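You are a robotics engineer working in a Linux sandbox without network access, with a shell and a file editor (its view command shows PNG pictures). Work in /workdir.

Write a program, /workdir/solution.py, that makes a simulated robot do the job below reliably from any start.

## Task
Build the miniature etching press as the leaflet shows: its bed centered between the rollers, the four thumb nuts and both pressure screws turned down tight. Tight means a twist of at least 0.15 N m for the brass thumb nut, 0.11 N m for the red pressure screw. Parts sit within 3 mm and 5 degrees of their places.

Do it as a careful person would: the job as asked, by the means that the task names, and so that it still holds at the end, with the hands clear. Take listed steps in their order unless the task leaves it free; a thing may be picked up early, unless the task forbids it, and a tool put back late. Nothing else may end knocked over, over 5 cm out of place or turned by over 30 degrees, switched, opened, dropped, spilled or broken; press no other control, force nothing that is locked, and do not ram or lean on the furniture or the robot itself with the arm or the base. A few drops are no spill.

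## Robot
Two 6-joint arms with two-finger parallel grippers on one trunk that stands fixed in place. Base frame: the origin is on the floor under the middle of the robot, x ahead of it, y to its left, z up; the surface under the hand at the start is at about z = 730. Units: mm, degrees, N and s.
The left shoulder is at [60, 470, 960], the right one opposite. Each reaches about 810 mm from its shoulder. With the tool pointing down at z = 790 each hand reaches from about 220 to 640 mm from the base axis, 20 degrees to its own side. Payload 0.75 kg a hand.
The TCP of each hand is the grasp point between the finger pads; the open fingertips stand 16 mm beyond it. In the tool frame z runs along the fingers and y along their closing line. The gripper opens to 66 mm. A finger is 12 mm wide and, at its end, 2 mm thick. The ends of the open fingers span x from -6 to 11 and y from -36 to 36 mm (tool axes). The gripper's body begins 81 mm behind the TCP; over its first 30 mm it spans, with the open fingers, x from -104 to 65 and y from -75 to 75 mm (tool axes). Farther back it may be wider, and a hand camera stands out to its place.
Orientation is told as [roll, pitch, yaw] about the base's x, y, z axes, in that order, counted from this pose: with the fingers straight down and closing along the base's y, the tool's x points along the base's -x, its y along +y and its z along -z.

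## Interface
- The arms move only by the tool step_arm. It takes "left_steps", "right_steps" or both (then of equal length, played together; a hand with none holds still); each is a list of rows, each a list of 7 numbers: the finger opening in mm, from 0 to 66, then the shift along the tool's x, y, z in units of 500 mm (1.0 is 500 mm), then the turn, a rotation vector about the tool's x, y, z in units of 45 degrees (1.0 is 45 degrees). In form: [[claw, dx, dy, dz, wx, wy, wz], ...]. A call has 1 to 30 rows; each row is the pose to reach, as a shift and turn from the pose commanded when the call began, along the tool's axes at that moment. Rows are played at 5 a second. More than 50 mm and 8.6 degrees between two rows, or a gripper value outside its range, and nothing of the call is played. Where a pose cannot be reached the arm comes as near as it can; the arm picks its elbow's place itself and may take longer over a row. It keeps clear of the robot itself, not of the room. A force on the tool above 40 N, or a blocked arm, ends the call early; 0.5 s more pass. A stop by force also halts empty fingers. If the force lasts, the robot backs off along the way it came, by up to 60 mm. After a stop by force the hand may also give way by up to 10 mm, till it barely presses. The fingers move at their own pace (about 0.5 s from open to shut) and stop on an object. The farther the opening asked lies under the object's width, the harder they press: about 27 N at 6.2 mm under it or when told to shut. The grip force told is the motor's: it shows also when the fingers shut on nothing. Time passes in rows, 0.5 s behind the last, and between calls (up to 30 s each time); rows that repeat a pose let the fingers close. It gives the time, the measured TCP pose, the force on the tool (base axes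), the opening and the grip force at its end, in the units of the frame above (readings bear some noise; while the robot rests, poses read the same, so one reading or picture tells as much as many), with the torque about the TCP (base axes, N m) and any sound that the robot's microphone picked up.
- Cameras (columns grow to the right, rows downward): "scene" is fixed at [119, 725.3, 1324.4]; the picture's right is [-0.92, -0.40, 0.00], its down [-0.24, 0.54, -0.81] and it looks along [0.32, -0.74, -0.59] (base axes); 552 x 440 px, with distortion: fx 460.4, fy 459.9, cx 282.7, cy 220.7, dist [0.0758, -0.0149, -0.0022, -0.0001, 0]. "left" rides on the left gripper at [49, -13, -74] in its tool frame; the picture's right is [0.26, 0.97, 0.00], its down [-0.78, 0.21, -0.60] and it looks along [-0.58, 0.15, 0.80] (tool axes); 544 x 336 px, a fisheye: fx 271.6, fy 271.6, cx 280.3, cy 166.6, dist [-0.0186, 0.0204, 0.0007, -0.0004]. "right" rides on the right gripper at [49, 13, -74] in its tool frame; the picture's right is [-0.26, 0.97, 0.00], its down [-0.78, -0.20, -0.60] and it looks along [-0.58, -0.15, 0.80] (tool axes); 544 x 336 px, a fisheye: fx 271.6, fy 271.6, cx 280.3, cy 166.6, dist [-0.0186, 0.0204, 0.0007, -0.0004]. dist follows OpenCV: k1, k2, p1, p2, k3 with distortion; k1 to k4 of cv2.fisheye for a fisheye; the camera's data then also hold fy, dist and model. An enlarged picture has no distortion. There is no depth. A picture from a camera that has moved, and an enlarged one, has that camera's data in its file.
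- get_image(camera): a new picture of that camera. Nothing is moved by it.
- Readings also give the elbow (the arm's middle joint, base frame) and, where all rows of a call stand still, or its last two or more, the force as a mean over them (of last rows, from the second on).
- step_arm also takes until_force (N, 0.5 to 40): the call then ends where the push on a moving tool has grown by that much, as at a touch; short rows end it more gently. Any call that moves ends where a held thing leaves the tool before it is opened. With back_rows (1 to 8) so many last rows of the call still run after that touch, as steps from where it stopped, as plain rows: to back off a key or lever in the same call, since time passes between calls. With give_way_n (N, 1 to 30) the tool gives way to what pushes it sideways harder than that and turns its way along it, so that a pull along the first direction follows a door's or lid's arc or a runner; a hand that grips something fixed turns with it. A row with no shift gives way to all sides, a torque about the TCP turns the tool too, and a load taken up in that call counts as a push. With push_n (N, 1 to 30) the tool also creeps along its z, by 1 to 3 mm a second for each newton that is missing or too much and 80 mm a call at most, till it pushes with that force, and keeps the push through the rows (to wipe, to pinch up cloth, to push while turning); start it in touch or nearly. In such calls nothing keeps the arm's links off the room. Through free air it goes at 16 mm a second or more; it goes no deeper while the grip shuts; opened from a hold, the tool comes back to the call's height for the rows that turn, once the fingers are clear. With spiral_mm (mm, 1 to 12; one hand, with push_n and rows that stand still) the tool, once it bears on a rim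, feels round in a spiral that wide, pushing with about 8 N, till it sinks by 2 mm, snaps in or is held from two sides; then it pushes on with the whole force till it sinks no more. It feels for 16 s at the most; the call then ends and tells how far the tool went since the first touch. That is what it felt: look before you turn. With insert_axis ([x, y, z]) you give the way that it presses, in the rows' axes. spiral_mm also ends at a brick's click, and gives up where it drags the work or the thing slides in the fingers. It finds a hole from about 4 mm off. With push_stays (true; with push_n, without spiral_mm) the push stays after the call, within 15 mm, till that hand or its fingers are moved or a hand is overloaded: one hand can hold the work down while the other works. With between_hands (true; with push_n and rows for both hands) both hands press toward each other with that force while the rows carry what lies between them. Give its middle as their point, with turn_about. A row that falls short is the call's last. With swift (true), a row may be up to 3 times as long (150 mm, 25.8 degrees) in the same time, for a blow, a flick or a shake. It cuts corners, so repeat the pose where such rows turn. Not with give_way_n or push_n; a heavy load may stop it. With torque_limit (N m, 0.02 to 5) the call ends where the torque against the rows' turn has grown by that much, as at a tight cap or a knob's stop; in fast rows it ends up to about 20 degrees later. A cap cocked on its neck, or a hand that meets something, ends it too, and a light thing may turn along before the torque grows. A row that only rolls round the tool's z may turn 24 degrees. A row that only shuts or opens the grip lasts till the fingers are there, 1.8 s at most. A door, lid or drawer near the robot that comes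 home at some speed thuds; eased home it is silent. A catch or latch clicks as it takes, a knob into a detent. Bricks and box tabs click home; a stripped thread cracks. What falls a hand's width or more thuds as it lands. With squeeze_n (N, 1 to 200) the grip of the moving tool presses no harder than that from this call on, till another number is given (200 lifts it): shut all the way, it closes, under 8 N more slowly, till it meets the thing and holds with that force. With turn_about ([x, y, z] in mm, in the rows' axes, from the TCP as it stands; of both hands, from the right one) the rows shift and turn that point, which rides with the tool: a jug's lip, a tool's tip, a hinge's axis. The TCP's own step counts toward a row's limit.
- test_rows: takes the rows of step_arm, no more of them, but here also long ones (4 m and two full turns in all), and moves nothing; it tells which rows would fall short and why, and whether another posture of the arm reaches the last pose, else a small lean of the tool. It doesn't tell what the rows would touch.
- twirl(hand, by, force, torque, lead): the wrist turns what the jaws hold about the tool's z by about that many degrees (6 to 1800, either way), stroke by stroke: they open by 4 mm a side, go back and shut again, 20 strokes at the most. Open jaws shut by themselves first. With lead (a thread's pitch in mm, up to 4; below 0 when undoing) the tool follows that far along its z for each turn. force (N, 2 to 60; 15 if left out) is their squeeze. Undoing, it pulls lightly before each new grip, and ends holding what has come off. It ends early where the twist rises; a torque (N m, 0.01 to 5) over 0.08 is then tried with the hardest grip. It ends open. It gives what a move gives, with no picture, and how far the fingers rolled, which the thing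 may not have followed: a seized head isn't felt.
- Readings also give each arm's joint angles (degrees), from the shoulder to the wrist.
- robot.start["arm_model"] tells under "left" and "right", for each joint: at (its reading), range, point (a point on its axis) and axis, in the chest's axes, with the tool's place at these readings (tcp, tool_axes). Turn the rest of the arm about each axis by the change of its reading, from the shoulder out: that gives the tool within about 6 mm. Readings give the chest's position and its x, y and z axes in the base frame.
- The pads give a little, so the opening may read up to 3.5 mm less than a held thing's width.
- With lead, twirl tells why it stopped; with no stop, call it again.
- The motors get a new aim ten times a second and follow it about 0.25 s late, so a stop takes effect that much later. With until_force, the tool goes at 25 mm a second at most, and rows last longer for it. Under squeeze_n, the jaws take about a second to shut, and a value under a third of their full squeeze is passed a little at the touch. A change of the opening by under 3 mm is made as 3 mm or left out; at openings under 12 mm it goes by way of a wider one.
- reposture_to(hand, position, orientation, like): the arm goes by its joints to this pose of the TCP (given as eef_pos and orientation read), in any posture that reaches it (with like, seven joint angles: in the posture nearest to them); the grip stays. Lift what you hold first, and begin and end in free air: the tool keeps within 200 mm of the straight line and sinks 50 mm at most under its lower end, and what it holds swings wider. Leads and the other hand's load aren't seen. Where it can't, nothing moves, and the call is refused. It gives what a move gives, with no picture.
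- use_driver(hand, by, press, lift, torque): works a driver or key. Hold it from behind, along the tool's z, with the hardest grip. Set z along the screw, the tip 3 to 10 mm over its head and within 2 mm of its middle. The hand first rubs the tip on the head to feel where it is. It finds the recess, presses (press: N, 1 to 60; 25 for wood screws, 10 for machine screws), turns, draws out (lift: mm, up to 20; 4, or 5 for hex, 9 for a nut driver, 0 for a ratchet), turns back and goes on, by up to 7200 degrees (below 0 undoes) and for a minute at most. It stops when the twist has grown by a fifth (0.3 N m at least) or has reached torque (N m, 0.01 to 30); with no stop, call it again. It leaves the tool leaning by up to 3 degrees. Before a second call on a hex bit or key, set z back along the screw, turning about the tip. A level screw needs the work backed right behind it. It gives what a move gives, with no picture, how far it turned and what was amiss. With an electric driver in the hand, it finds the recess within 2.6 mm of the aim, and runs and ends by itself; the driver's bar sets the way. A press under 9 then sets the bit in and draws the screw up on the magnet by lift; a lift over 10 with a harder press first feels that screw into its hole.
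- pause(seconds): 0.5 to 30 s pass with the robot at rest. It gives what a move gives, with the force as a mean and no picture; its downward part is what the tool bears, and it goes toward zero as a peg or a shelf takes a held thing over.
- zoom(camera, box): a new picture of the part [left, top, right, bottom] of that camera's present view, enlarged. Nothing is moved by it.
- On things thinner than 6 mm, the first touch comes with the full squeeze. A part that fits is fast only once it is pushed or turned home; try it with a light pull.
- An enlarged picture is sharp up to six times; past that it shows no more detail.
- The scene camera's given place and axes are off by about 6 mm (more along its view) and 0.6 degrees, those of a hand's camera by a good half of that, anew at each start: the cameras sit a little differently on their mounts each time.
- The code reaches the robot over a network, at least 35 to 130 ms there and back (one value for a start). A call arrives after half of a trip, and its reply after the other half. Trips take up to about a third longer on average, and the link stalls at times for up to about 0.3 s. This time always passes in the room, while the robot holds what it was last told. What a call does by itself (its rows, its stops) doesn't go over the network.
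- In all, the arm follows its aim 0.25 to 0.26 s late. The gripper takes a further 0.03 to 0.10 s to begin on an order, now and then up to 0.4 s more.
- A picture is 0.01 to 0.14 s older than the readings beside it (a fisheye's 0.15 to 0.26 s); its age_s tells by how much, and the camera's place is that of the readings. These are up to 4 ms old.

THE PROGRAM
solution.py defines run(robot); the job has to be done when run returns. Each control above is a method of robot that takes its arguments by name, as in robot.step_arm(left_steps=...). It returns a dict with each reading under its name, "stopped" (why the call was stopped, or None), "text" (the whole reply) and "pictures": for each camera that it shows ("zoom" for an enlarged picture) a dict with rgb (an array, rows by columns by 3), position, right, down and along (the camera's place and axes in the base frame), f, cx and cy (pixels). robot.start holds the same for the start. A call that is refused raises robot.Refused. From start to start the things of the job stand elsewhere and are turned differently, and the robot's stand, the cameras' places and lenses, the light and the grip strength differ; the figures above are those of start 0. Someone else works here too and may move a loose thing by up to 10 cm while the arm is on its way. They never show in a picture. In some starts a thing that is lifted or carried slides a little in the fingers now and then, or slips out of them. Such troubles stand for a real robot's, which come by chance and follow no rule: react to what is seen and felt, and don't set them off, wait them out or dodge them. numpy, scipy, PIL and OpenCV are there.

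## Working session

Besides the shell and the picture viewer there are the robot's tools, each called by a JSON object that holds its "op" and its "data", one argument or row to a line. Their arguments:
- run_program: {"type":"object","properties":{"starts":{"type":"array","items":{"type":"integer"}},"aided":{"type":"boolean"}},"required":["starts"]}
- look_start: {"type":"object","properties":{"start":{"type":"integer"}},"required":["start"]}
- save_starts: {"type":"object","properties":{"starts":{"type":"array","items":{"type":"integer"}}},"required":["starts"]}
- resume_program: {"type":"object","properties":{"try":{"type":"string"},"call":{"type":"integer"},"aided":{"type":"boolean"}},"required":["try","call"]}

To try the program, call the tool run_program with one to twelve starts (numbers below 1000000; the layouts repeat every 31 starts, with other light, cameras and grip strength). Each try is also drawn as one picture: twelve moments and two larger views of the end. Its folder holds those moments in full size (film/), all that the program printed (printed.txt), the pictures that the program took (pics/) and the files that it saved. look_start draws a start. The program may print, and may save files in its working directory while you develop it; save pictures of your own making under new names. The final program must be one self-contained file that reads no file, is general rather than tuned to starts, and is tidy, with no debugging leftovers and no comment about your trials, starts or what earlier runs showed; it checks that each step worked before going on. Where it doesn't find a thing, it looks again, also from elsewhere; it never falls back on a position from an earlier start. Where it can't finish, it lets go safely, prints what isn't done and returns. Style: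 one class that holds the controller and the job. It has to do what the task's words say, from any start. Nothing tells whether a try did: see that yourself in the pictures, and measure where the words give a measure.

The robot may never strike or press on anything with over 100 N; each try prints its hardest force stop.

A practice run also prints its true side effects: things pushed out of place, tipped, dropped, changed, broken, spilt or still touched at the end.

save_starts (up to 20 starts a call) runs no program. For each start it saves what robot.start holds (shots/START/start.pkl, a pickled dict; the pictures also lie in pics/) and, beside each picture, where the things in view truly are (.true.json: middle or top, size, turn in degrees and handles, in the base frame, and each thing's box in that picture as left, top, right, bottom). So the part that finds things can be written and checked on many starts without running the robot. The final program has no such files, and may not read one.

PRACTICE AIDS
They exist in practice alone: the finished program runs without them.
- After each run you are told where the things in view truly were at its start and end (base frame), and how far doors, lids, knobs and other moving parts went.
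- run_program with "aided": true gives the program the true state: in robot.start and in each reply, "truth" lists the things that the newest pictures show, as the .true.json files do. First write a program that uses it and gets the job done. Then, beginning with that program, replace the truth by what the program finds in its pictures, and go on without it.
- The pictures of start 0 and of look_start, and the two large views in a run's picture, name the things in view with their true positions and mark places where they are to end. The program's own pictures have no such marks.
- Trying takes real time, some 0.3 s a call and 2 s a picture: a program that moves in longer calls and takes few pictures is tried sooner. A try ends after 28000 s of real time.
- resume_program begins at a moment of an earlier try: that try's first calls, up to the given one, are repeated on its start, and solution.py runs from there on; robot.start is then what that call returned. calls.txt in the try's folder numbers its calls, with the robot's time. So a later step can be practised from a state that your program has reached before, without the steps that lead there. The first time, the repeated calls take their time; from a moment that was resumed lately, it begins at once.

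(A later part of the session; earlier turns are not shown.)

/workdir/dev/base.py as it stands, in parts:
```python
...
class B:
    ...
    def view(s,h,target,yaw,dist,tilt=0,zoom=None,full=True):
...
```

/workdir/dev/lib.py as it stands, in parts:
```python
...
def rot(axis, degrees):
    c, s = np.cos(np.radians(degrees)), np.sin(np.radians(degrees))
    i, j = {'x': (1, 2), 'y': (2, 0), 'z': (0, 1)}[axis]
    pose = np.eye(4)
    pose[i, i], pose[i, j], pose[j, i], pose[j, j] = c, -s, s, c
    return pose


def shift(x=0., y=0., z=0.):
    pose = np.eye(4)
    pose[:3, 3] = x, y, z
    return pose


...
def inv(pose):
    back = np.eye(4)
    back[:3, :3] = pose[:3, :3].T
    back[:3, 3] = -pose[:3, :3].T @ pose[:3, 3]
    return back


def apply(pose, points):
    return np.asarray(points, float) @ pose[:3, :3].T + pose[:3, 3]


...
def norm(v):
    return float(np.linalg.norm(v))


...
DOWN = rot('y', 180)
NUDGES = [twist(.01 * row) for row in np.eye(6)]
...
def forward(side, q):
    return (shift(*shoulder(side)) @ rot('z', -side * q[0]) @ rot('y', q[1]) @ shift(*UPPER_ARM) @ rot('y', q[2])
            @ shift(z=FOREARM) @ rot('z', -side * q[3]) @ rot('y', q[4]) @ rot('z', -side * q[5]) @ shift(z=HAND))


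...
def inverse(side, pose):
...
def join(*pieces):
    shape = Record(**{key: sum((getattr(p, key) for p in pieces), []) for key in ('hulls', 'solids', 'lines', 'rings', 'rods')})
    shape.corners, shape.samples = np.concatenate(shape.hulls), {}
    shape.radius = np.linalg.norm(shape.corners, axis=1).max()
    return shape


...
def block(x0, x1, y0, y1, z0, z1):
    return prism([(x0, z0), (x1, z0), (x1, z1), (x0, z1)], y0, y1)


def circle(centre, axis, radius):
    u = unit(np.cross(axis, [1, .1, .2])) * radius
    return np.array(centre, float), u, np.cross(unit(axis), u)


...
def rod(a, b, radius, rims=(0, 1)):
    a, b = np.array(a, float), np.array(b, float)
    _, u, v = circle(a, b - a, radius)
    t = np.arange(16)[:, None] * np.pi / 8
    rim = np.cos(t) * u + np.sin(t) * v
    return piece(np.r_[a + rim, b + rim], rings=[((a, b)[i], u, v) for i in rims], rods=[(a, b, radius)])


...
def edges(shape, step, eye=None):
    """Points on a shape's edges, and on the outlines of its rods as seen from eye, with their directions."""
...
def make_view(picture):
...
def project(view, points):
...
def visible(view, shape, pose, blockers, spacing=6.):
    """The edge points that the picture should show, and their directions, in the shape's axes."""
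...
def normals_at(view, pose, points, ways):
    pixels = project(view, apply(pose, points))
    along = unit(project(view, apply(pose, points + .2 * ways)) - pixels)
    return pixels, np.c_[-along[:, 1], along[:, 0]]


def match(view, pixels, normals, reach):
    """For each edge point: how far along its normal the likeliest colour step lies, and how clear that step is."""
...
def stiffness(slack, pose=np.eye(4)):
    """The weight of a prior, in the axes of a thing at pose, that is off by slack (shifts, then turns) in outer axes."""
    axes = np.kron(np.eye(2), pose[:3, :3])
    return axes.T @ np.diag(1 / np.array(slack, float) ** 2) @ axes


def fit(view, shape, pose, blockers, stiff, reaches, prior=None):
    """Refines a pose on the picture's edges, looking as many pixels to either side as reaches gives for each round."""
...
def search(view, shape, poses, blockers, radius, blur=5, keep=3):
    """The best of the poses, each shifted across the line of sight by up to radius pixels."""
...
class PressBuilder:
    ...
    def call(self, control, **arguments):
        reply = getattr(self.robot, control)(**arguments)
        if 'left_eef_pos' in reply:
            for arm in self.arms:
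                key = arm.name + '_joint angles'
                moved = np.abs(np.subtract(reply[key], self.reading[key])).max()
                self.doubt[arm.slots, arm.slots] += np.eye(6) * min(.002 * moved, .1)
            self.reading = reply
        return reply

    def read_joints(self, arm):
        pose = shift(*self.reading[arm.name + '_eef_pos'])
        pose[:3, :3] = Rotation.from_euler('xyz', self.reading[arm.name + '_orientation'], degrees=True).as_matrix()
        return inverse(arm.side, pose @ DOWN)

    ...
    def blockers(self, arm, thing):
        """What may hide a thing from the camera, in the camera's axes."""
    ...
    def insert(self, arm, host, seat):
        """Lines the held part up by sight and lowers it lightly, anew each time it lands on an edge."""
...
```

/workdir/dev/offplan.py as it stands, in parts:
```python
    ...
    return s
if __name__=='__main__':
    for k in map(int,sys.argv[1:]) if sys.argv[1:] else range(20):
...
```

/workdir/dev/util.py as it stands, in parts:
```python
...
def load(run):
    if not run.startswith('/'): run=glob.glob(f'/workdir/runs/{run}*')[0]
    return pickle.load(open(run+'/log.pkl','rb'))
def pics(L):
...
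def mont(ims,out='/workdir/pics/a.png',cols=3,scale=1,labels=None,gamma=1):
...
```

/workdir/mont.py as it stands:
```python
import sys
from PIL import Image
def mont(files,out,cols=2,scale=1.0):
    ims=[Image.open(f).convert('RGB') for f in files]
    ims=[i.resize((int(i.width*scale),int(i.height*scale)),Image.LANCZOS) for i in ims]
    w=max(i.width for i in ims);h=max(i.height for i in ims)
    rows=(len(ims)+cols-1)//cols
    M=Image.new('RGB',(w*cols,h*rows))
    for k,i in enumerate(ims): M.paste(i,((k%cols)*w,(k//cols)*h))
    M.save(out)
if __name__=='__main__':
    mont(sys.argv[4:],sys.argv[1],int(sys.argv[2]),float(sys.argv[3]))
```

{"op": "run_program", "data": {
  "starts": [5]
}}

```text
start 5: the program ran to its end; ended at 308 s after 253 calls; force stops 0; side effects: none; picture: runs/024_start5/film.png
truly, at the start (base frame, mm): handwheel roller middle [513.0, -127.0, 755.0], turned -85.0 degrees; miniature press bed middle [485.0, 263.0, 734.0], turned -87.0 degrees; plain steel roller middle [580.0, -111.0, 755.0], turned -85.0 degrees; brass lower bearing middle [320.0, 248.0, 739.0], turned -75.0 degrees; black upper bearing middle [315.0, 191.0, 741.0], turned 168.0 degrees; press bridge middle [462.0, 406.0, 736.0], turned -91.0 degrees; brass lower bearing middle [716.0, 293.0, 739.0], turned -24.0 degrees; black upper bearing middle [268.0, 264.0, 741.0], turned 30.0 degrees; press bridge middle [573.0, 346.0, 736.0], turned 120.0 degrees; brass thumb nut middle [363.0, -53.0, 737.0], turned -129.0 degrees; brass thumb nut middle [283.0, -79.0, 737.0], turned -77.0 degrees; red pressure screw middle [434.0, -236.0, 758.0], turned -99.0 degrees; brass thumb nut middle [324.0, -166.0, 737.0], turned -5.0 degrees; brass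 thumb nut middle [366.0, -112.0, 737.0], turned -97.0 degrees; red pressure screw middle [426.0, -288.0, 758.0], turned -99.0 degrees; screw block middle [430.0, -262.0, 741.0], turned -99.0 degrees
truly, at the end (base frame, mm): handwheel roller middle [513.0, -127.0, 755.0], turned -85.0 degrees; miniature press bed middle [485.0, 263.0, 734.0], turned -87.0 degrees; plain steel roller middle [580.0, -111.0, 755.0], turned -85.0 degrees; brass lower bearing middle [308.0, 8.0, 757.0], turned -86.0 degrees; black upper bearing middle [315.0, 191.0, 741.0], turned 168.0 degrees; press bridge middle [462.0, 406.0, 736.0], turned -91.0 degrees; brass lower bearing middle [301.0, 92.0, 757.0], turned -85.0 degrees; black upper bearing middle [268.0, 264.0, 741.0], turned 30.0 degrees; press bridge middle [573.0, 346.0, 736.0], turned 120.0 degrees; brass thumb nut middle [363.0, -53.0, 737.0], turned -129.0 degrees; brass thumb nut middle [283.0, -79.0, 737.0], turned -77.0 degrees; red pressure screw middle [434.0, -236.0, 758.0], turned -99.0 degrees; brass thumb nut middle [324.0, -166.0, 737.0], turned -5.0 degrees; brass thumb nut middle [366.0, -112.0, 737.0], turned -97.0 degrees; red pressure screw middle [426.0, -288.0, 758.0], turned -99.0 degrees; miniature press frame middle [305.0, 50.0, 782.0], turned -85.0 degrees
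missing []
once more: a pose was out of reach
once more: the handwheel roller is out of reach
once more: the handwheel roller is out of reach
gave up the handwheel roller is out of reach
```

```bash
cd /workdir; cut -c1-190 runs/024_start5/notes.txt | grep -v "absorb" | head -120
```

```text
43 bed s0.71 n273 b0.04 i1.00 c0.85 a9198 [463.14 261.07 734.  ]
45 lower bea s0.81 n407 b0.00 i0.99 c0.99 a715 [320.07 248.74 739.  ]
46 upper bea s0.85 n247 b0.05 i0.99 c0.59 a578 [269.44 269.62 741.  ]
47 upper bea s0.83 n243 b0.16 i0.99 c0.63 a545 [317.15 194.06 741.  ]
49 thumb nut s0.61 n104 b0.00 i0.90 c0.99 a413 [283.52 -81.3  737.  ]
55 bridge s0.88 n340 b0.00 i1.00 c0.88 a1441 [456.6  404.29 735.  ]
56 bridge s0.86 n341 b0.00 i0.99 c0.88 a727 [548.63 331.77 735.  ]
57 upper bea s0.74 n165 b0.25 i1.00 c0.74 a561 [312.85 186.3  741.  ]
58 lower bea s0.61 n24 b0.33 i0.98 c0.59 a516 [359.37 -56.02 739.  ]
68 roller re s0.82 n81 b0.01 i0.95 c0.67 a11830 [ 536.77 -110.79  730.  ]
70 lower bea s0.80 n403 b0.00 i0.98 c0.98 a755 [711.33 291.11 739.  ]
71 upper bea s0.54 n38 b0.00 i0.90 c0.20 a224 [ 509.62 -110.26  741.  ]
77 thumb nut s0.61 n148 b0.00 i0.90 c1.00 a476 [ 369.06 -120.61  737.  ]
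78 thumb nut s0.56 n148 b0.00 i0.90 c1.00 a466 [366.7  -61.02 737.  ]
82 screw blo s0.77 n259 b0.00 i1.00 c0.47 a2671 [ 420.43 -260.93  730.  ]
83 plain rol s0.51 n76 b0.05 i0.15 c0.03 a1381 [ 529.47 -143.48  743.  ]
85 handwheel s0.64 n121 b0.00 i0.97 c0.21 a818 [ 521.6 -123.2  745.6]
86 pressure  s0.71 n172 b0.00 i0.97 c0.86 a792 [ 426.17 -292.05  758.  ]
87 pressure  s0.69 n237 b0.00 i0.97 c0.89 a749 [ 434.14 -240.22  758.  ]
88 thumb nut s0.69 n209 b0.00 i0.93 c0.96 a396 [ 324.93 -170.79  737.  ]
95 plain rol s0.59 n93 b0.00 i0.83 c0.60 a2221 [ 588.7  -111.68  743.  ]
frame [463.47  77.56 730.  ] 0
bed [478.06 261.46 734.  ] 2
lower bearing [316.23 248.4  739.  ] 14
upper bearing [263.8  264.77 741.  ] 121
thumb nut [278.45 -81.34 737.  ] 0
bridge [460.71 402.83 735.  ] -1
bridge [569.32 342.58 735.  ] 30
roller rest [ 534.91 -117.85  730.  ] 95
lower bearing [715.03 293.51 739.  ] 66
upper bearing [ 507.24 -102.94  741.  ] 80
thumb nut [ 365.6  -118.84  737.  ] -3
thumb nut [362.63 -59.21 737.  ] -2
screw block [ 428.93 -266.15  730.  ] 81
handwheel roller [ 518.14 -122.22  745.6 ] 1
pressure screw [ 425.32 -290.9   758.  ] 1
pressure screw [ 432.99 -238.75  758.  ] 1
thumb nut [ 322.42 -168.73  737.  ] 0
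plain roller [ 583.49 -111.28  743.  ] 2
edge 220.0 nearest 300
95 ==== MARK surveyed t 88.3
95 -- move frame [-163.47   -0.  ]
102 hop err [3.51 0.34 0.08] [-0.49 -0.76 -0.19] droop [-0.37  0.28  0.7   0.14 -0.48 -0.24]
104 hop err [ 1.06 -1.45  1.89] [-0.05  0.22  0.02] droop [-0.32  0.44  0.16  0.02 -0.01 -0.15]
106 sink 26.9 short 0.1 moved [ -0.93   0.81 -26.77] F [-0.4, -0.5, 2.2]
133 -- move frame [ -0. -32.]
138 hop err [ 3.98 -0.42  2.06] [-0.6  -0.39 -0.25] droop [-0.31  0.34  0.12  0.19  0.31 -0.13]
140 hop err [ 1.57 -0.22  0.65] [-0.34 -0.1  -0.16] droop [-0.34  0.31  0.09  0.13  0.16  0.02]
142 sink 25.7 short -2.1 moved [ -1.72   1.32 -27.74] F [-0.2, 1.3, 2.9]
151 frame at [303.82  48.36   3.8 ]
151 ==== MARK station t 167.8
151 -- take left lower bearing [316.23 248.4  739.  ] cost 0.0 tilt 0 t 167.8
157 hop err [0.43 1.17 0.28] [ 0.25 -0.12 -0.21] droop [-0.23  0.3   0.62  0.1   0.22 -0.1 ]
159 hop err [1.56 0.28 0.01] [ 0.28 -0.09 -0.04] droop [-0.38  0.3   0.61  0.19  0.05 -0.3 ]
161 hop err [0.2  0.45 0.94] [-0.2   0.06 -0.06] droop [-0.4   0.24  0.53  0.12  0.3  -0.23]
164 sink 19.2 short -0.3 moved [ -0.09   0.21 -19.5 ] F [-2.1, 4.6, 2.5]
167 held lower bea s0.78 n710 change [-0.14 -0.44  0.05 -0.84  2.41  0.39] pos [ 3.53  0.44 10.09] w 18.3
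167 -- insert left lower bearing [  0.  -42.   26.9] t 190.9
171 held lower bea s0.75 n700 change [-0.11 -0.05 -0.5   0.62 -0.75 -0.12] pos [ 3.4   0.5  10.58] w 18.3
173 hop err [ 4.24 -1.02  0.47] [ 0.31 -0.24 -0.23] droop [-0.31  0.8  -0.37 -0.1   0.59 -0.04]
174 held lower bea s0.72 n699 change [ 0.03  0.01  0.03 -0.13 -0.01 -0.07] pos [ 3.43  0.48 10.56] w 18.3
176 hop err [-0.42  0.22 -1.19] [ 0.28 -0.06  0.  ] droop [-0.31  0.71 -0.07 -0.06  0.25 -0.06]
178 sink 5.8 short 3.3 moved [ 0.1  -0.79 -2.5 ] F [3.9, -3.7, 10.3]
180 hop err [-0.62  0.62  1.  ] [ 0.27 -0.16  0.2 ] droop [-0.29  0.47  0.28 -0.07 -0.01 -0.14]
181 held lower bea s0.76 n718 change [ 0.19  0.09  0.59 -1.11  0.34  0.04] pos [3.64 0.39 9.97] w 18.3
184 sink 8.7 short -1.3 moved [  0.7   -0.19 -10.  ] F [2.3, -1.6, 3.1]
188 sink 58.9 short 0.1 moved [ -0.28  -0.16 -58.84] F [1.6, -0.7, 3.7]
188 inserted [ 0.41 -0.04  0.1  -1.09  0.77  0.01]
seated lower bearing 2.1644999897245327 1.5463983127924308 [ 0.5   0.86  1.92 -0.74 -0.31 -1.32]
192 ==== MARK lower bearing t 222.9
192 -- take left lower bearing [715.03 293.51 739.  ] cost 5.7 tilt 30 t 222.9
198 hop err [-2.35  4.54 -5.49] [-0.2   0.61 -0.49] droop [-0.28  0.55  1.12 -0.21  0.31  0.33]
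200 hop err [ 0.   -0.14 -0.69] [ 0.01  0.23 -0.04] droop [-0.27  0.68  0.88 -0.29  0.55  0.44]
202 sink 10.5 short 0.5 moved [ 0.03  0.1  -9.99] F [-12.1, 2.5, 4.1]
205 held lower bea s0.77 n637 change [ 0.23 -0.87  0.11 -0.55 -0.83  0.  ] pos [-2.26  0.23 20.38] w 27.0
205 -- aside lower bearing
209 held lower bea s0.75 n631 change [ 0.1  -0.04 -0.19 -0.27  0.46 -0.57] pos [-2.21  0.33 20.56] w 27.0
210 hop err [-2.28  3.93 -3.06] [ 0.06  0.46 -0.59] droop [-0.36  0.6   0.68 -0.44  0.14  0.27]
213 sink 6.8 short 1.2 moved [ 0.92 -0.6  -5.69] F [-6.7, -0.6, 7.5]
216 put at [520. 480. 739.]
216 -- take left lower bearing [518.41 483.42 739.  ] cost 0.0 tilt 0 t 258.1
222 hop err [-1.6   2.89 -1.72] [ 0.15  0.17 -0.38] droop [-0.43  0.58  0.57  0.19  0.42 -0.17]
224 hop err [1.01 0.16 0.46] [-0.06 -0.45  0.12] droop [-0.43  0.5   0.66  0.15  0.14 -0.22]
227 sink 18.8 short -0.5 moved [  0.67  -0.65 -19.34] F [-2.6, 1.1, 3.7]
230 held lower bea s0.76 n716 change [-0.41 -0.11  1.13 -0.63  1.26  0.51] pos [5.71 0.11 8.68] w 18.3
230 -- insert left lower bearing [ 0.  42.  26.9] t 277.4
234 held lower bea s0.75 n732 change [-0.12 -0.18 -0.33 -1.    0.03  0.1 ] pos [5.58 0.3  9.01] w 18.3
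236 hop err [ 4.07 -1.57  2.82] [ 0.51 -0.65  0.04] droop [-0.19  0.36 -0.08 -0.36  0.35 -0.01]
237 held lower bea s0.78 n728 change [-0.15 -0.09 -0.75  0.49 -0.4   0.1 ] pos [5.43 0.41 9.75] w 18.3
239 hop err [-0.44  0.49 -1.34] [ 0.02  0.21 -0.15] droop [-0.22  0.4   0.   -0.24  0.27 -0.04]
241 sink 5.7 short -0.9 moved [ 0.61 -0.51 -6.6 ] F [2.5, 0.0, 2.0]
245 sink 59.4 short 0.3 moved [ -0.51  -0.14 -59.1 ] F [2.4, -0.5, 4.0]
245 inserted [ 0.39  0.17  0.29  0.01 -0.2   0.37]
seated lower bearing 1.6777775256920309 0.9804484794376503 [ 0.93 -0.3   1.37 -0.57 -0.72  0.34]
249 ==== MARK lower bearing t 302.1
```

View /workdir/runs/024_start5/film.png

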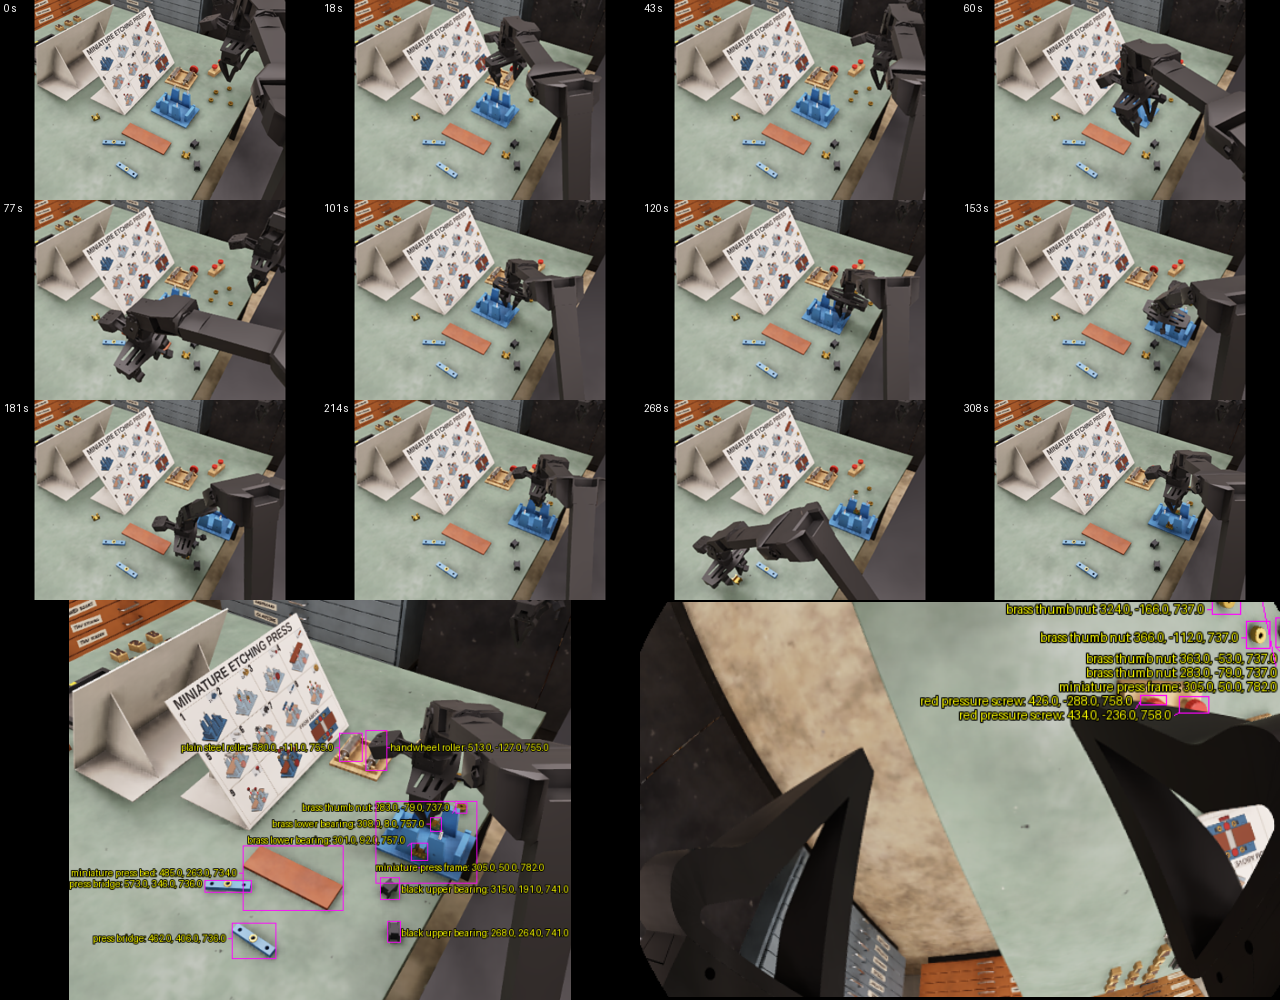

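```bash
cd /workdir/runs/024_start5 && python3 ../../mont.py ../../pics/a.png 4 0.7 v0043.jpg v0047.jpg v0057.jpg v0058.jpg v0068.jpg v0071.jpg v0083.jpg v0085.jpg v0095.jpg v0077.jpg v0191.jpg v0192.jpg && echo ok; tail -8 calls.txt | cut -c1-200
```

```text
ok
246 300.3 s step_arm
247 302.1 s step_arm
248 302.2 s zoom
249 302.4 s zoom
250 303.5 s step_arm
251 305.9 s step_arm
252 306.7 s step_arm
253 307.5 s step_arm
```

View /workdir/pics/a.png

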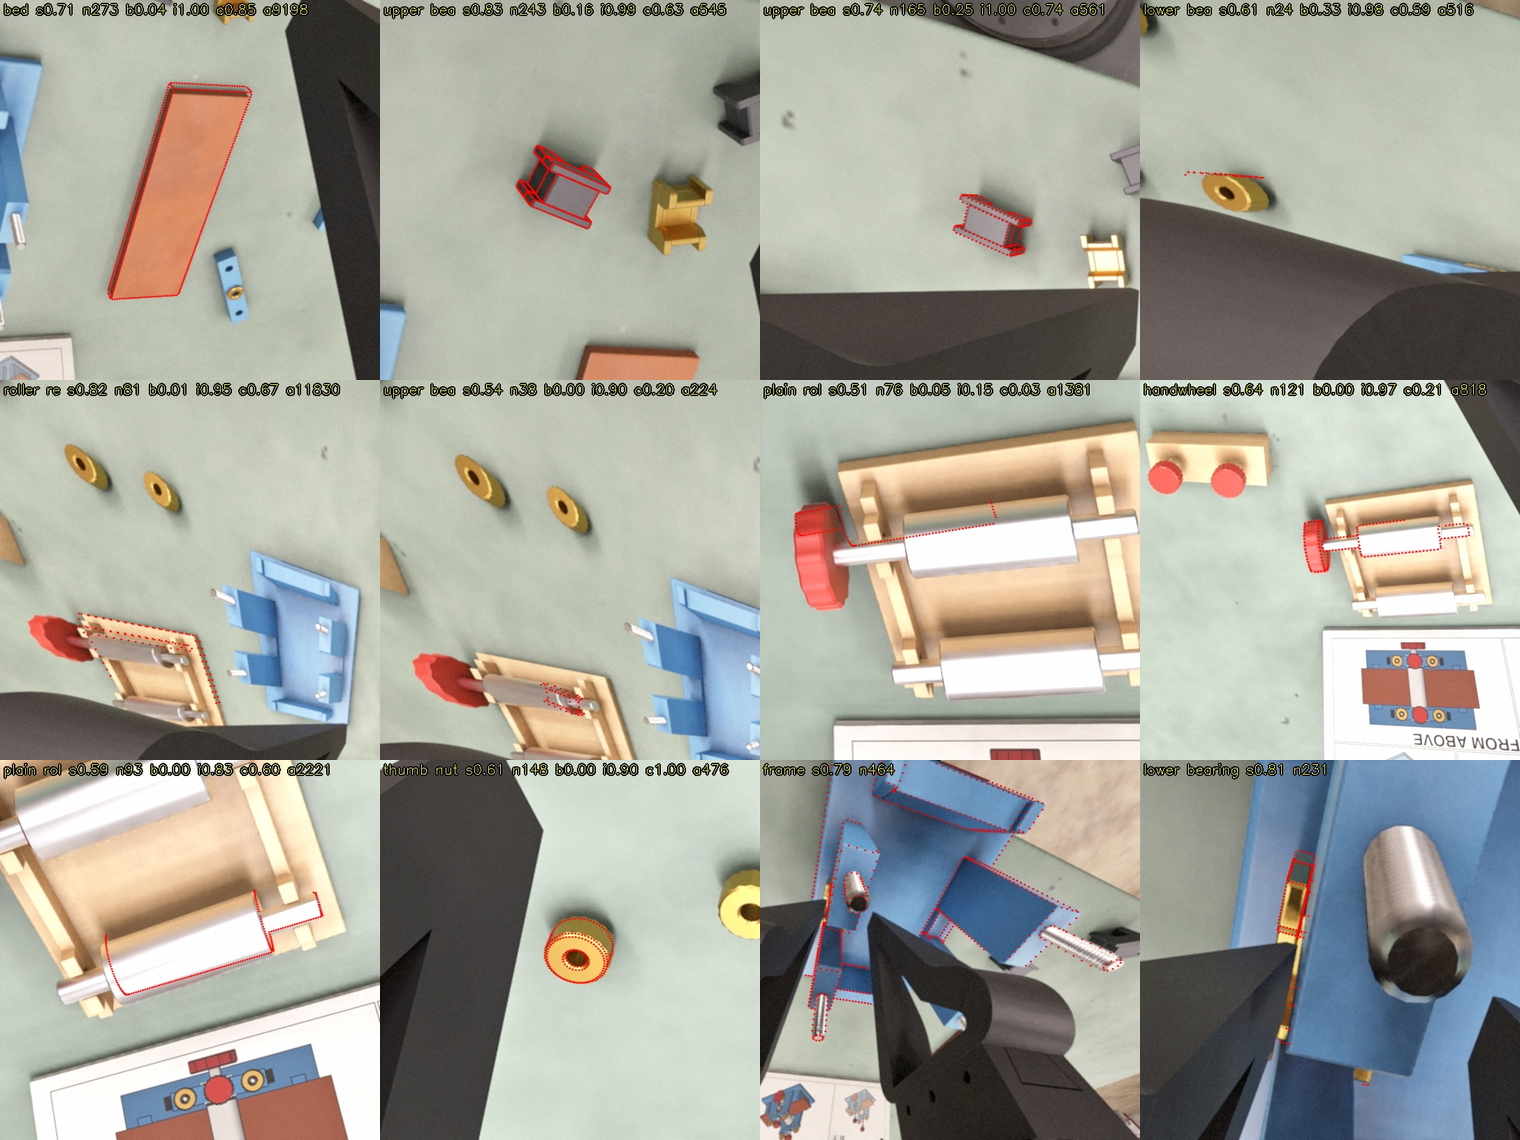

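```bash
cd /workdir/dev && cat > /tmp/a.py <<'E'
import sys; sys.path.insert(0,'/workdir/dev')
from util import *
L=load('024'); P=pics(L)
mont([P[n]['rgb'] for n in (83,95,71,85)],cols=2,scale=1.3,gamma=1.2)
E
python3 /tmp/a.py && echo ok
```

```text
ok
```

View /workdir/pics/a.png

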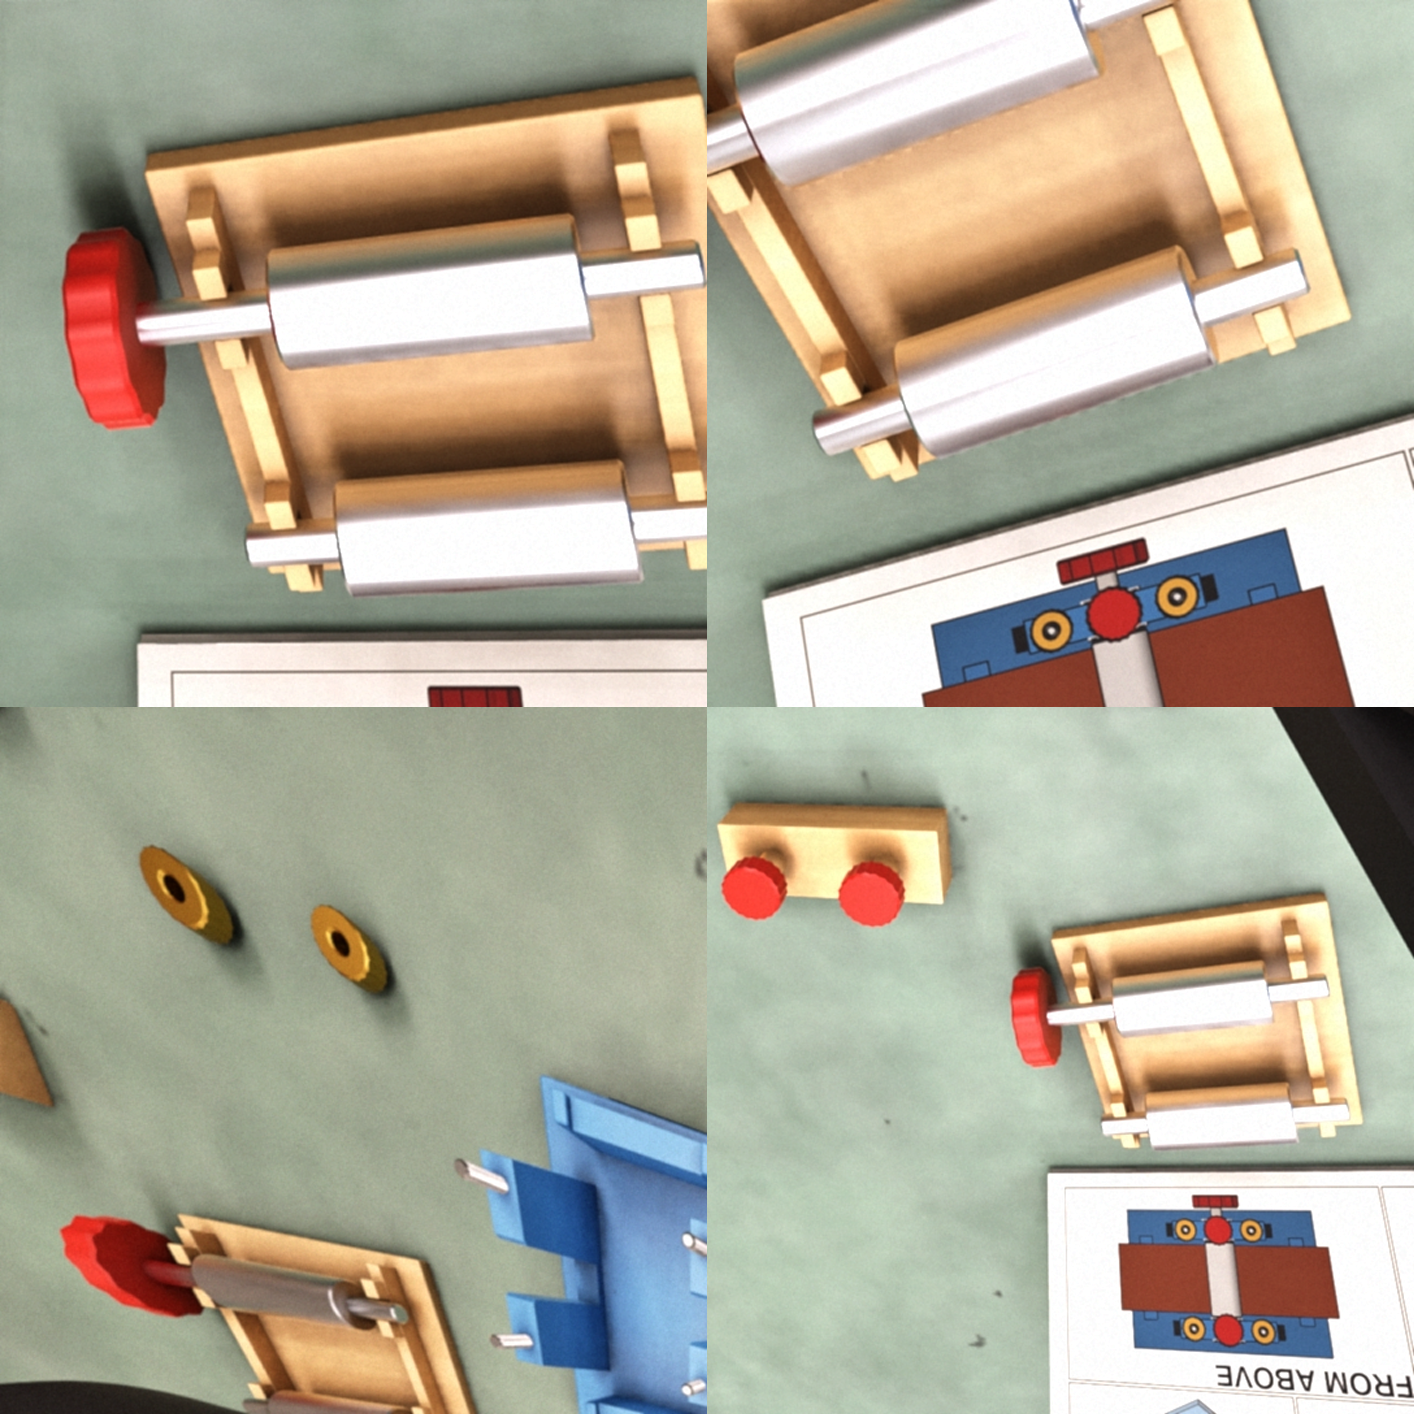

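```bash
cd /workdir/dev && cat > dims2.py <<'E'
import sys; sys.path.insert(0,'/workdir/dev')
from lib import *
import util
np.set_printoptions(precision=2,suppress=True,linewidth=200)
def cam_of(p):
    side=1 if p['cam']=='left' else -1; r=p['read']; h=p['cam']
    T=shift(*r[h+'_eef_pos']); T[:3,:3]=Rotation.from_euler('xyz',r[h+'_orientation'],degrees=True).as_matrix()
    return forward(side,inverse(side,T@DOWN)+p['cmd']['belief'][slice(0,6) if side>0 else slice(6,12)])@p['cmd']['arms'][h]['eye']
def overlay(view,items,scale=1):
    im=(255*(view.rgb/255.)**.9).astype(np.uint8); im=cv2.resize(im,None,fx=scale,fy=scale,interpolation=cv2.INTER_CUBIC)
    for k,(shape,pose,bl) in enumerate(items):
        p,_=visible(view,shape,pose,bl,4)
        if len(p):
            for u in (project(view,apply(pose,p))+.5)*scale-.5: cv2.circle(im,(int(u[0]*16),int(u[1]*16)),12,[(0,0,255),(255,0,255),(255,0,0)][k%3],-1,cv2.LINE_AA,4)
    return im
def fit_dims(make,x0,views,poses,blockers=None,reaches=(14,10,7,5,3,2,2),sig=3):
    """views: list of view; poses: in camera axes. Edge points are tracked through finite differences of the shape's samples."""
    x=np.array(x0,float); poses=list(poses)
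    for reach in reaches:
        sh=make(x); H=np.eye(len(x))/sig**2; g=(np.array(x0)-x)/sig**2; sc=[]
        alts=[make(x+.01*e) for e in np.eye(len(x))]
        for i,v in enumerate(views):
            bl=blockers(i) if blockers else ()
            f=fit(v,sh,poses[i],bl,stiffness((10,10,10,3,3,3)),(reach,reach)); poses[i]=T=f.pose; sc.append(f.score)
            eye=inv(T)[:3,3]; step=float(2**(np.round(2*np.log2(6*norm(T[:3,3])/v.f[0]))/2))
            allp,_=edges(sh,step,eye); pts,ways=visible(v,sh,T,bl)
            idx=[np.argmin(((allp-p)**2).sum(1)) for p in pts]
            px,nn=normals_at(v,T,pts,ways); off,tr=match(v,px,nn,reach); base=(px*nn).sum(1)
            J=[]
            for a in alts:
                q=edges(a,step,eye)[0]
                J.append(((project(v,apply(T,q[idx]))*nn).sum(1)-base)/.01 if len(q)==len(allp) else base*0)
            J=np.array(J).T; K=np.array([((project(v,apply(T@n,pts))*nn).sum(1)-base)/.01 for n in NUDGES]).T
            w=tr/(1+(off/(.35*reach))**2)**2
            A=K.T@(w[:,None]*K)+np.eye(6)*1e-2; Jr=J-K@np.linalg.solve(A,K.T@(w[:,None]*J))
            H+=Jr.T@(w[:,None]*Jr); g+=Jr.T@(w*off)
        x=x+np.linalg.solve(H,g); print(reach,x,np.array(sc))
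    return x,poses
if __name__=='__main__':
    P=util.pics(util.load('024')); ns=[83,95,85,71]
    def make(x):
        bx,by,bh,ry,rt,rx,rh,pin,pout,ph=x
        ps=[block(-bx,bx,-by,by,0,bh)]
        for s in(-1,1):
            ps.append(block(-rx,rx,s*ry-rt,s*ry+rt,bh,rh))
            ps+=[block(c+t*pin,c+t*pout,s*ry-rt,s*ry+rt,rh,ph) for c in(-34,34) for t in(-1,1)]
        ps+=[rod((c,-31,25),(c,31,25),13.) for c in(-34,34)]+[rod((c,-53.7,25),(c,53.7,25),4.95) for c in(-34,34)]
        return join(*ps)
    V=[make_view(P[n]) for n in ns]; T=[inv(cam_of(P[n]))@shift(545,-116,730)@rot('z',5) for n in ns]
    x0=[62,58,6,43,3,54,20,6,12,27]
    T=[search(v,make(x0),[t],(),60,keep=1)[0] for v,t in zip(V,T)]
    x,T=fit_dims(make,x0,V,T)
    util.mont([overlay(v,[(make(x),t,())],1.3) for v,t in zip(V,T)],cols=2)
E
python3 dims2.py && echo ok
```

```text
14 [62.03 58.37  6.05 43.31  2.95 54.8  20.35  5.93 12.6  26.65] [0.6  0.58 0.68 0.7 ]
10 [62.2  58.53  6.12 43.54  2.92 55.55 20.44  5.88 13.16 26.57] [0.62 0.6  0.75 0.74]
7 [62.42 58.86  6.3  43.7   2.91 55.69 20.24  5.83 13.47 26.57] [0.64 0.66 0.77 0.77]
5 [62.5  59.11  6.42 43.76  2.91 55.78 19.97  5.8  13.56 26.53] [0.64 0.7  0.8  0.8 ]
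3 [62.31 59.25  6.53 43.78  2.91 55.72 19.91  5.77 13.55 26.52] [0.64 0.7  0.81 0.81]
2 [62.37 59.36  6.51 43.79  2.9  55.76 19.84  5.72 13.6  26.55] [0.62 0.71 0.82 0.81]
2 [62.4  59.44  6.48 43.81  2.9  55.78 19.77  5.68 13.62 26.59] [0.62 0.72 0.83 0.81]
ok
```

View /workdir/pics/a.png

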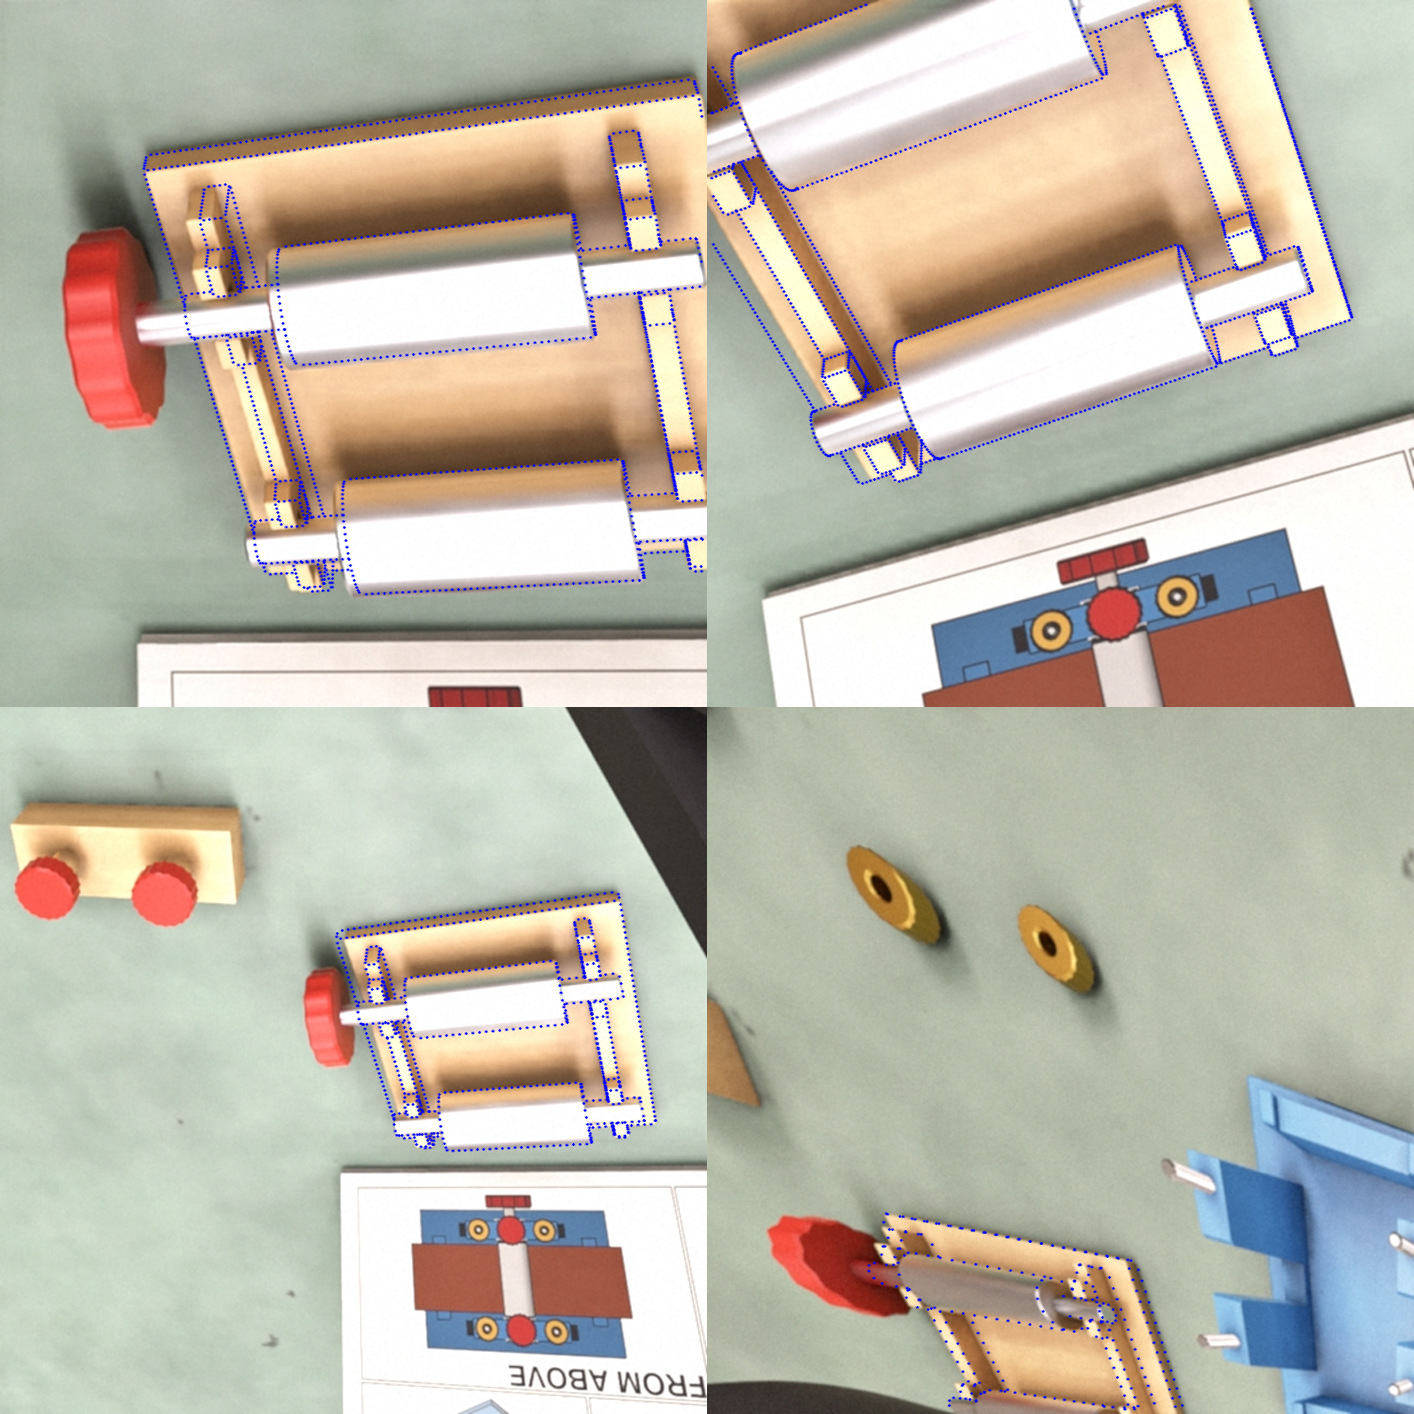

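```bash
cd /workdir/dev && cat > calls.py <<'E'
import sys; sys.path.insert(0,'/workdir/dev')
from util import *
np.set_printoptions(precision=2,suppress=True,linewidth=200)
L=load(sys.argv[1]); a,b=int(sys.argv[2]),int(sys.argv[3]); hand=sys.argv[4] if len(sys.argv)>4 else None
for n,name,kw,d,c in L:
    if a<=n<=b and name not in('zoom','get_image','start'):
        h=hand or kw.get('hand') or ('left' if 'left_steps' in kw else 'right')
        k={x:(np.array(y[-1]) *[1,500,500,500,45,45,45],len(y)) if 'steps' in x else y for x,y in kw.items() if x not in('hand','like')}
        txt=[l for l in d['text'].split('\n') if not l.startswith(('left_','right_','t:','chest'))]
        print(n,name,h,k,'\n    ',d['t'],d[h+'_eef_pos'],d[h+'_orientation'],'F',d[h+'_ft_force'],'M',d[h+'_moment'],'w',d[h+'_gripper_width'],d[h+'_gripper_force'],'q',d[h+'_joint angles'],' '.join(txt)[:600])
E
python3 calls.py 024 247 253
```

```text
247 step_arm left {'left_steps': (array([ 25.3 ,  -0.01,  -2.3 , -50.25,  -0.  ,   0.08,  -0.3 ]), 6)} 
     302.1 [300.1, 96.9, 800.8] [0.1, 1.0, 6.0] F [-0.1, 1.3, -5.1] M [-0.09, -0.04, -0.04] w 25.5 0.0 q [56.9, 31.7, 0.0, 96.0, 1.1, 52.8, 62.2] left joints allow a turn about the tool's z of: [230.0, -110.0]
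250 step_arm left {'left_steps': (array([33.5,  0. ,  0. ,  0. ,  0. ,  0. ,  0. ]), 1)} 
     303.5 [300.1, 97.0, 801.2] [0.2, 1.0, 6.0] F [0.2, 0.6, -4.0] M [-0.08, -0.11, -0.02] w 33.3 0.0 q [56.9, 31.7, 0.0, 95.9, 1.1, 53.0, 62.2] left joints allow a turn about the tool's z of: [230.0, -110.0]
251 step_arm left {'left_steps': (array([ 33.5 ,   5.62,   4.66, -80.1 ,  -1.6 ,   0.9 ,  -0.02]), 9)} 
     305.9 [297.1, 101.9, 880.6] [1.6, 1.8, 6.1] F [0.3, 0.9, -3.6] M [-0.11, -0.05, -0.09] w 33.3 0.0 q [56.8, 23.8, 0.0, 92.0, 1.0, 66.5, 62.4] left joints allow a turn about the tool's z of: [230.0, -110.0]
252 step_arm right {'right_steps': (array([66.,  0.,  0.,  0.,  0.,  0.,  0.]), 1)} 
     306.7 [332.6, -446.2, 958.3] [1.9, -0.1, -1.0] F [0.4, -0.3, 0.7] M [-0.02, 0.09, 0.01] w 66.1 0.1 q [3.6, -12.5, 0.0, 123.6, 2.1, 68.8, 3.8] right joints allow a turn about the tool's z of: [170.0, -180.0]
253 step_arm right {'right_steps': (array([66.  , -1.  , -0.08, -0.11,  0.  , -0.4 , -0.01]), 1)} 
     307.5 [333.6, -446.1, 958.5] [1.9, -0.3, -1.0] F [0.7, 0.4, 1.6] M [-0.05, 0.11, 0.03] w 66.1 0.1 q [3.6, -12.5, 0.0, 123.6, 2.1, 68.5, 3.8] right joints allow a turn about the tool's z of: [170.0, -180.0]
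```

```bash
cd /workdir/dev && python3 calls.py 024 118 131 | cut -c1-420 | sed 's/left joints allow.*//' | tail -24
```

```text
119 step_arm left {'left_steps': (array([  0.  ,   2.01, -10.95,  -0.19,   0.  ,   0.  ,   0.  ]), 2)} 
     124.2 [293.0, 72.4, 780.4] [1.0, 2.2, -85.6] F [17.0, -8.2, -13.4] M [-0.08, 0.25, -0.17] w 11.9 33.1 q [60.4, 37.2, 0.0, 90.5, -2.4, 54.0, -23.8] 
120 step_arm left {'left_steps': (array([  0.  ,   1.59, -10.96,  -0.19,   0.  ,   0.  ,   0.  ]), 2)} 
     125.2 [280.5, 72.9, 780.9] [1.0, 2.3, -85.6] F [15.5, -6.6, -12.3] M [-0.1, 0.3, -0.15] w 11.9 33.0 q [61.8, 36.2, 0.0, 92.3, -2.3, 53.2, -22.5] 
121 step_arm left {'left_steps': (array([  0.  ,   1.29, -10.97,  -0.19,   0.  ,   0.  ,   0.  ]), 2)} 
     126.2 [269.4, 72.9, 780.9] [1.0, 2.3, -85.7] F [13.7, -6.2, -9.1] M [0.03, 0.11, -0.12] w 11.9 33.3 q [63.0, 35.4, 0.0, 93.8, -2.3, 52.6, -21.4] 
122 step_arm left {'left_steps': (array([  0.  ,   1.29, -10.97,  -0.19,   0.  ,   0.  ,   0.  ]), 2)} 
     127.2 [258.8, 73.3, 781.3] [1.1, 2.1, -85.8] F [14.9, -6.5, -11.2] M [-0.13, 0.04, -0.14] w 11.9 33.3 q [64.2, 34.5, 0.0, 95.4, -2.4, 51.7, -20.2] 
123 step_arm left {'left_steps': (array([  0.  ,   1.05, -10.97,  -0.19,   0.  ,   0.  ,   0.  ]), 2)} 
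     128.2 [247.6, 73.4, 781.5] [1.2, 2.2, -85.7] F [14.9, -5.8, -10.3] M [0.08, 0.18, -0.19] w 11.9 32.8 q [65.5, 33.9, 0.0, 96.6, -2.4, 51.3, -18.7] 
124 step_arm left {'left_steps': (array([  0.  ,   0.99, -10.97,  -0.19,   0.  ,   0.  ,   0.  ]), 2)} 
     129.2 [235.6, 73.6, 782.0] [1.1, 2.4, -85.9] F [14.3, -6.9, -9.9] M [0.0, 0.18, -0.15] w 11.9 33.0 q [66.9, 33.1, 0.0, 97.9, -2.3, 50.9, -17.6] 
125 step_arm left {'left_steps': (array([ 0.  ,  0.7 , -4.98, -0.09,  0.  ,  0.  ,  0.  ]), 2)} 
     130.2 [233.4, 73.5, 782.2] [1.0, 2.4, -85.9] F [12.6, -5.3, -9.4] M [-0.03, 0.05, -0.04] w 11.9 33.0 q [67.2, 33.1, 0.0, 98.1, -2.2, 50.9, -17.4] left hand out of reach, approached as far as the arm can: row 2 (row 2: the arm would meet the robot's body; short by 4.0 mm and 0.0 degrees) 
126 step_arm left {'left_steps': (array([ 0.,  0., -0.,  0.,  0.,  0.,  0.]), 2)} 
     131.2 [233.4, 73.5, 782.2] [1.0, 2.4, -85.9] F [12.8, -6.0, -10.8] M [-0.02, 0.07, -0.06] w 11.9 32.4 q [67.2, 33.1, 0.0, 98.1, -2.2, 50.9, -17.4] 
127 step_arm left {'left_steps': (array([26.,  0.,  0.,  0.,  0.,  0.,  0.]), 1)} 
     132.2 [225.7, 69.8, 784.0] [0.9, 2.0, -86.6] F [10.1, -7.6, -6.9] M [0.08, 0.1, 0.01] w 26.7 2.9 q [68.2, 32.7, 0.0, 98.2, -2.0, 50.7, -17.2] 
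128 step_arm left {'left_steps': (array([  26.  ,    0.24,   -5.13, -116.85,   -0.  ,   -0.38,    0.54]), 12)} 
     135.2 [201.8, 64.0, 900.4] [0.2, 2.0, -88.5] F [1.2, -0.3, -3.5] M [0.06, 0.03, 0.03] w 25.8 0.1 q [71.1, 20.6, 0.0, 92.9, -0.8, 68.4, -17.2] 
130 step_arm left {'left_steps': (array([33.8,  0. ,  0. ,  0. ,  0. ,  0. ,  0. ]), 1)} 
     136.7 [202.2, 63.4, 901.4] [0.4, 1.7, -88.6] F [2.0, -2.9, -3.7] M [0.08, 0.08, 0.05] w 33.9 0.0 q [71.2, 20.5, 0.0, 92.9, -1.0, 68.2, -17.2] 
131 step_arm left {'left_steps': (array([ 33.8 ,  -4.8 , -24.38,  -3.45,   0.59,  -0.38,   2.15]), 3)} 
     137.9 [177.9, 55.8, 905.4] [0.0, 1.3, -91.1] F [2.2, -5.4, -1.7] M [0.04, -0.04, -0.11] w 33.9 0.0 q [74.3, 20.0, 0.0, 92.9, -0.5, 68.4, -16.6] 
```

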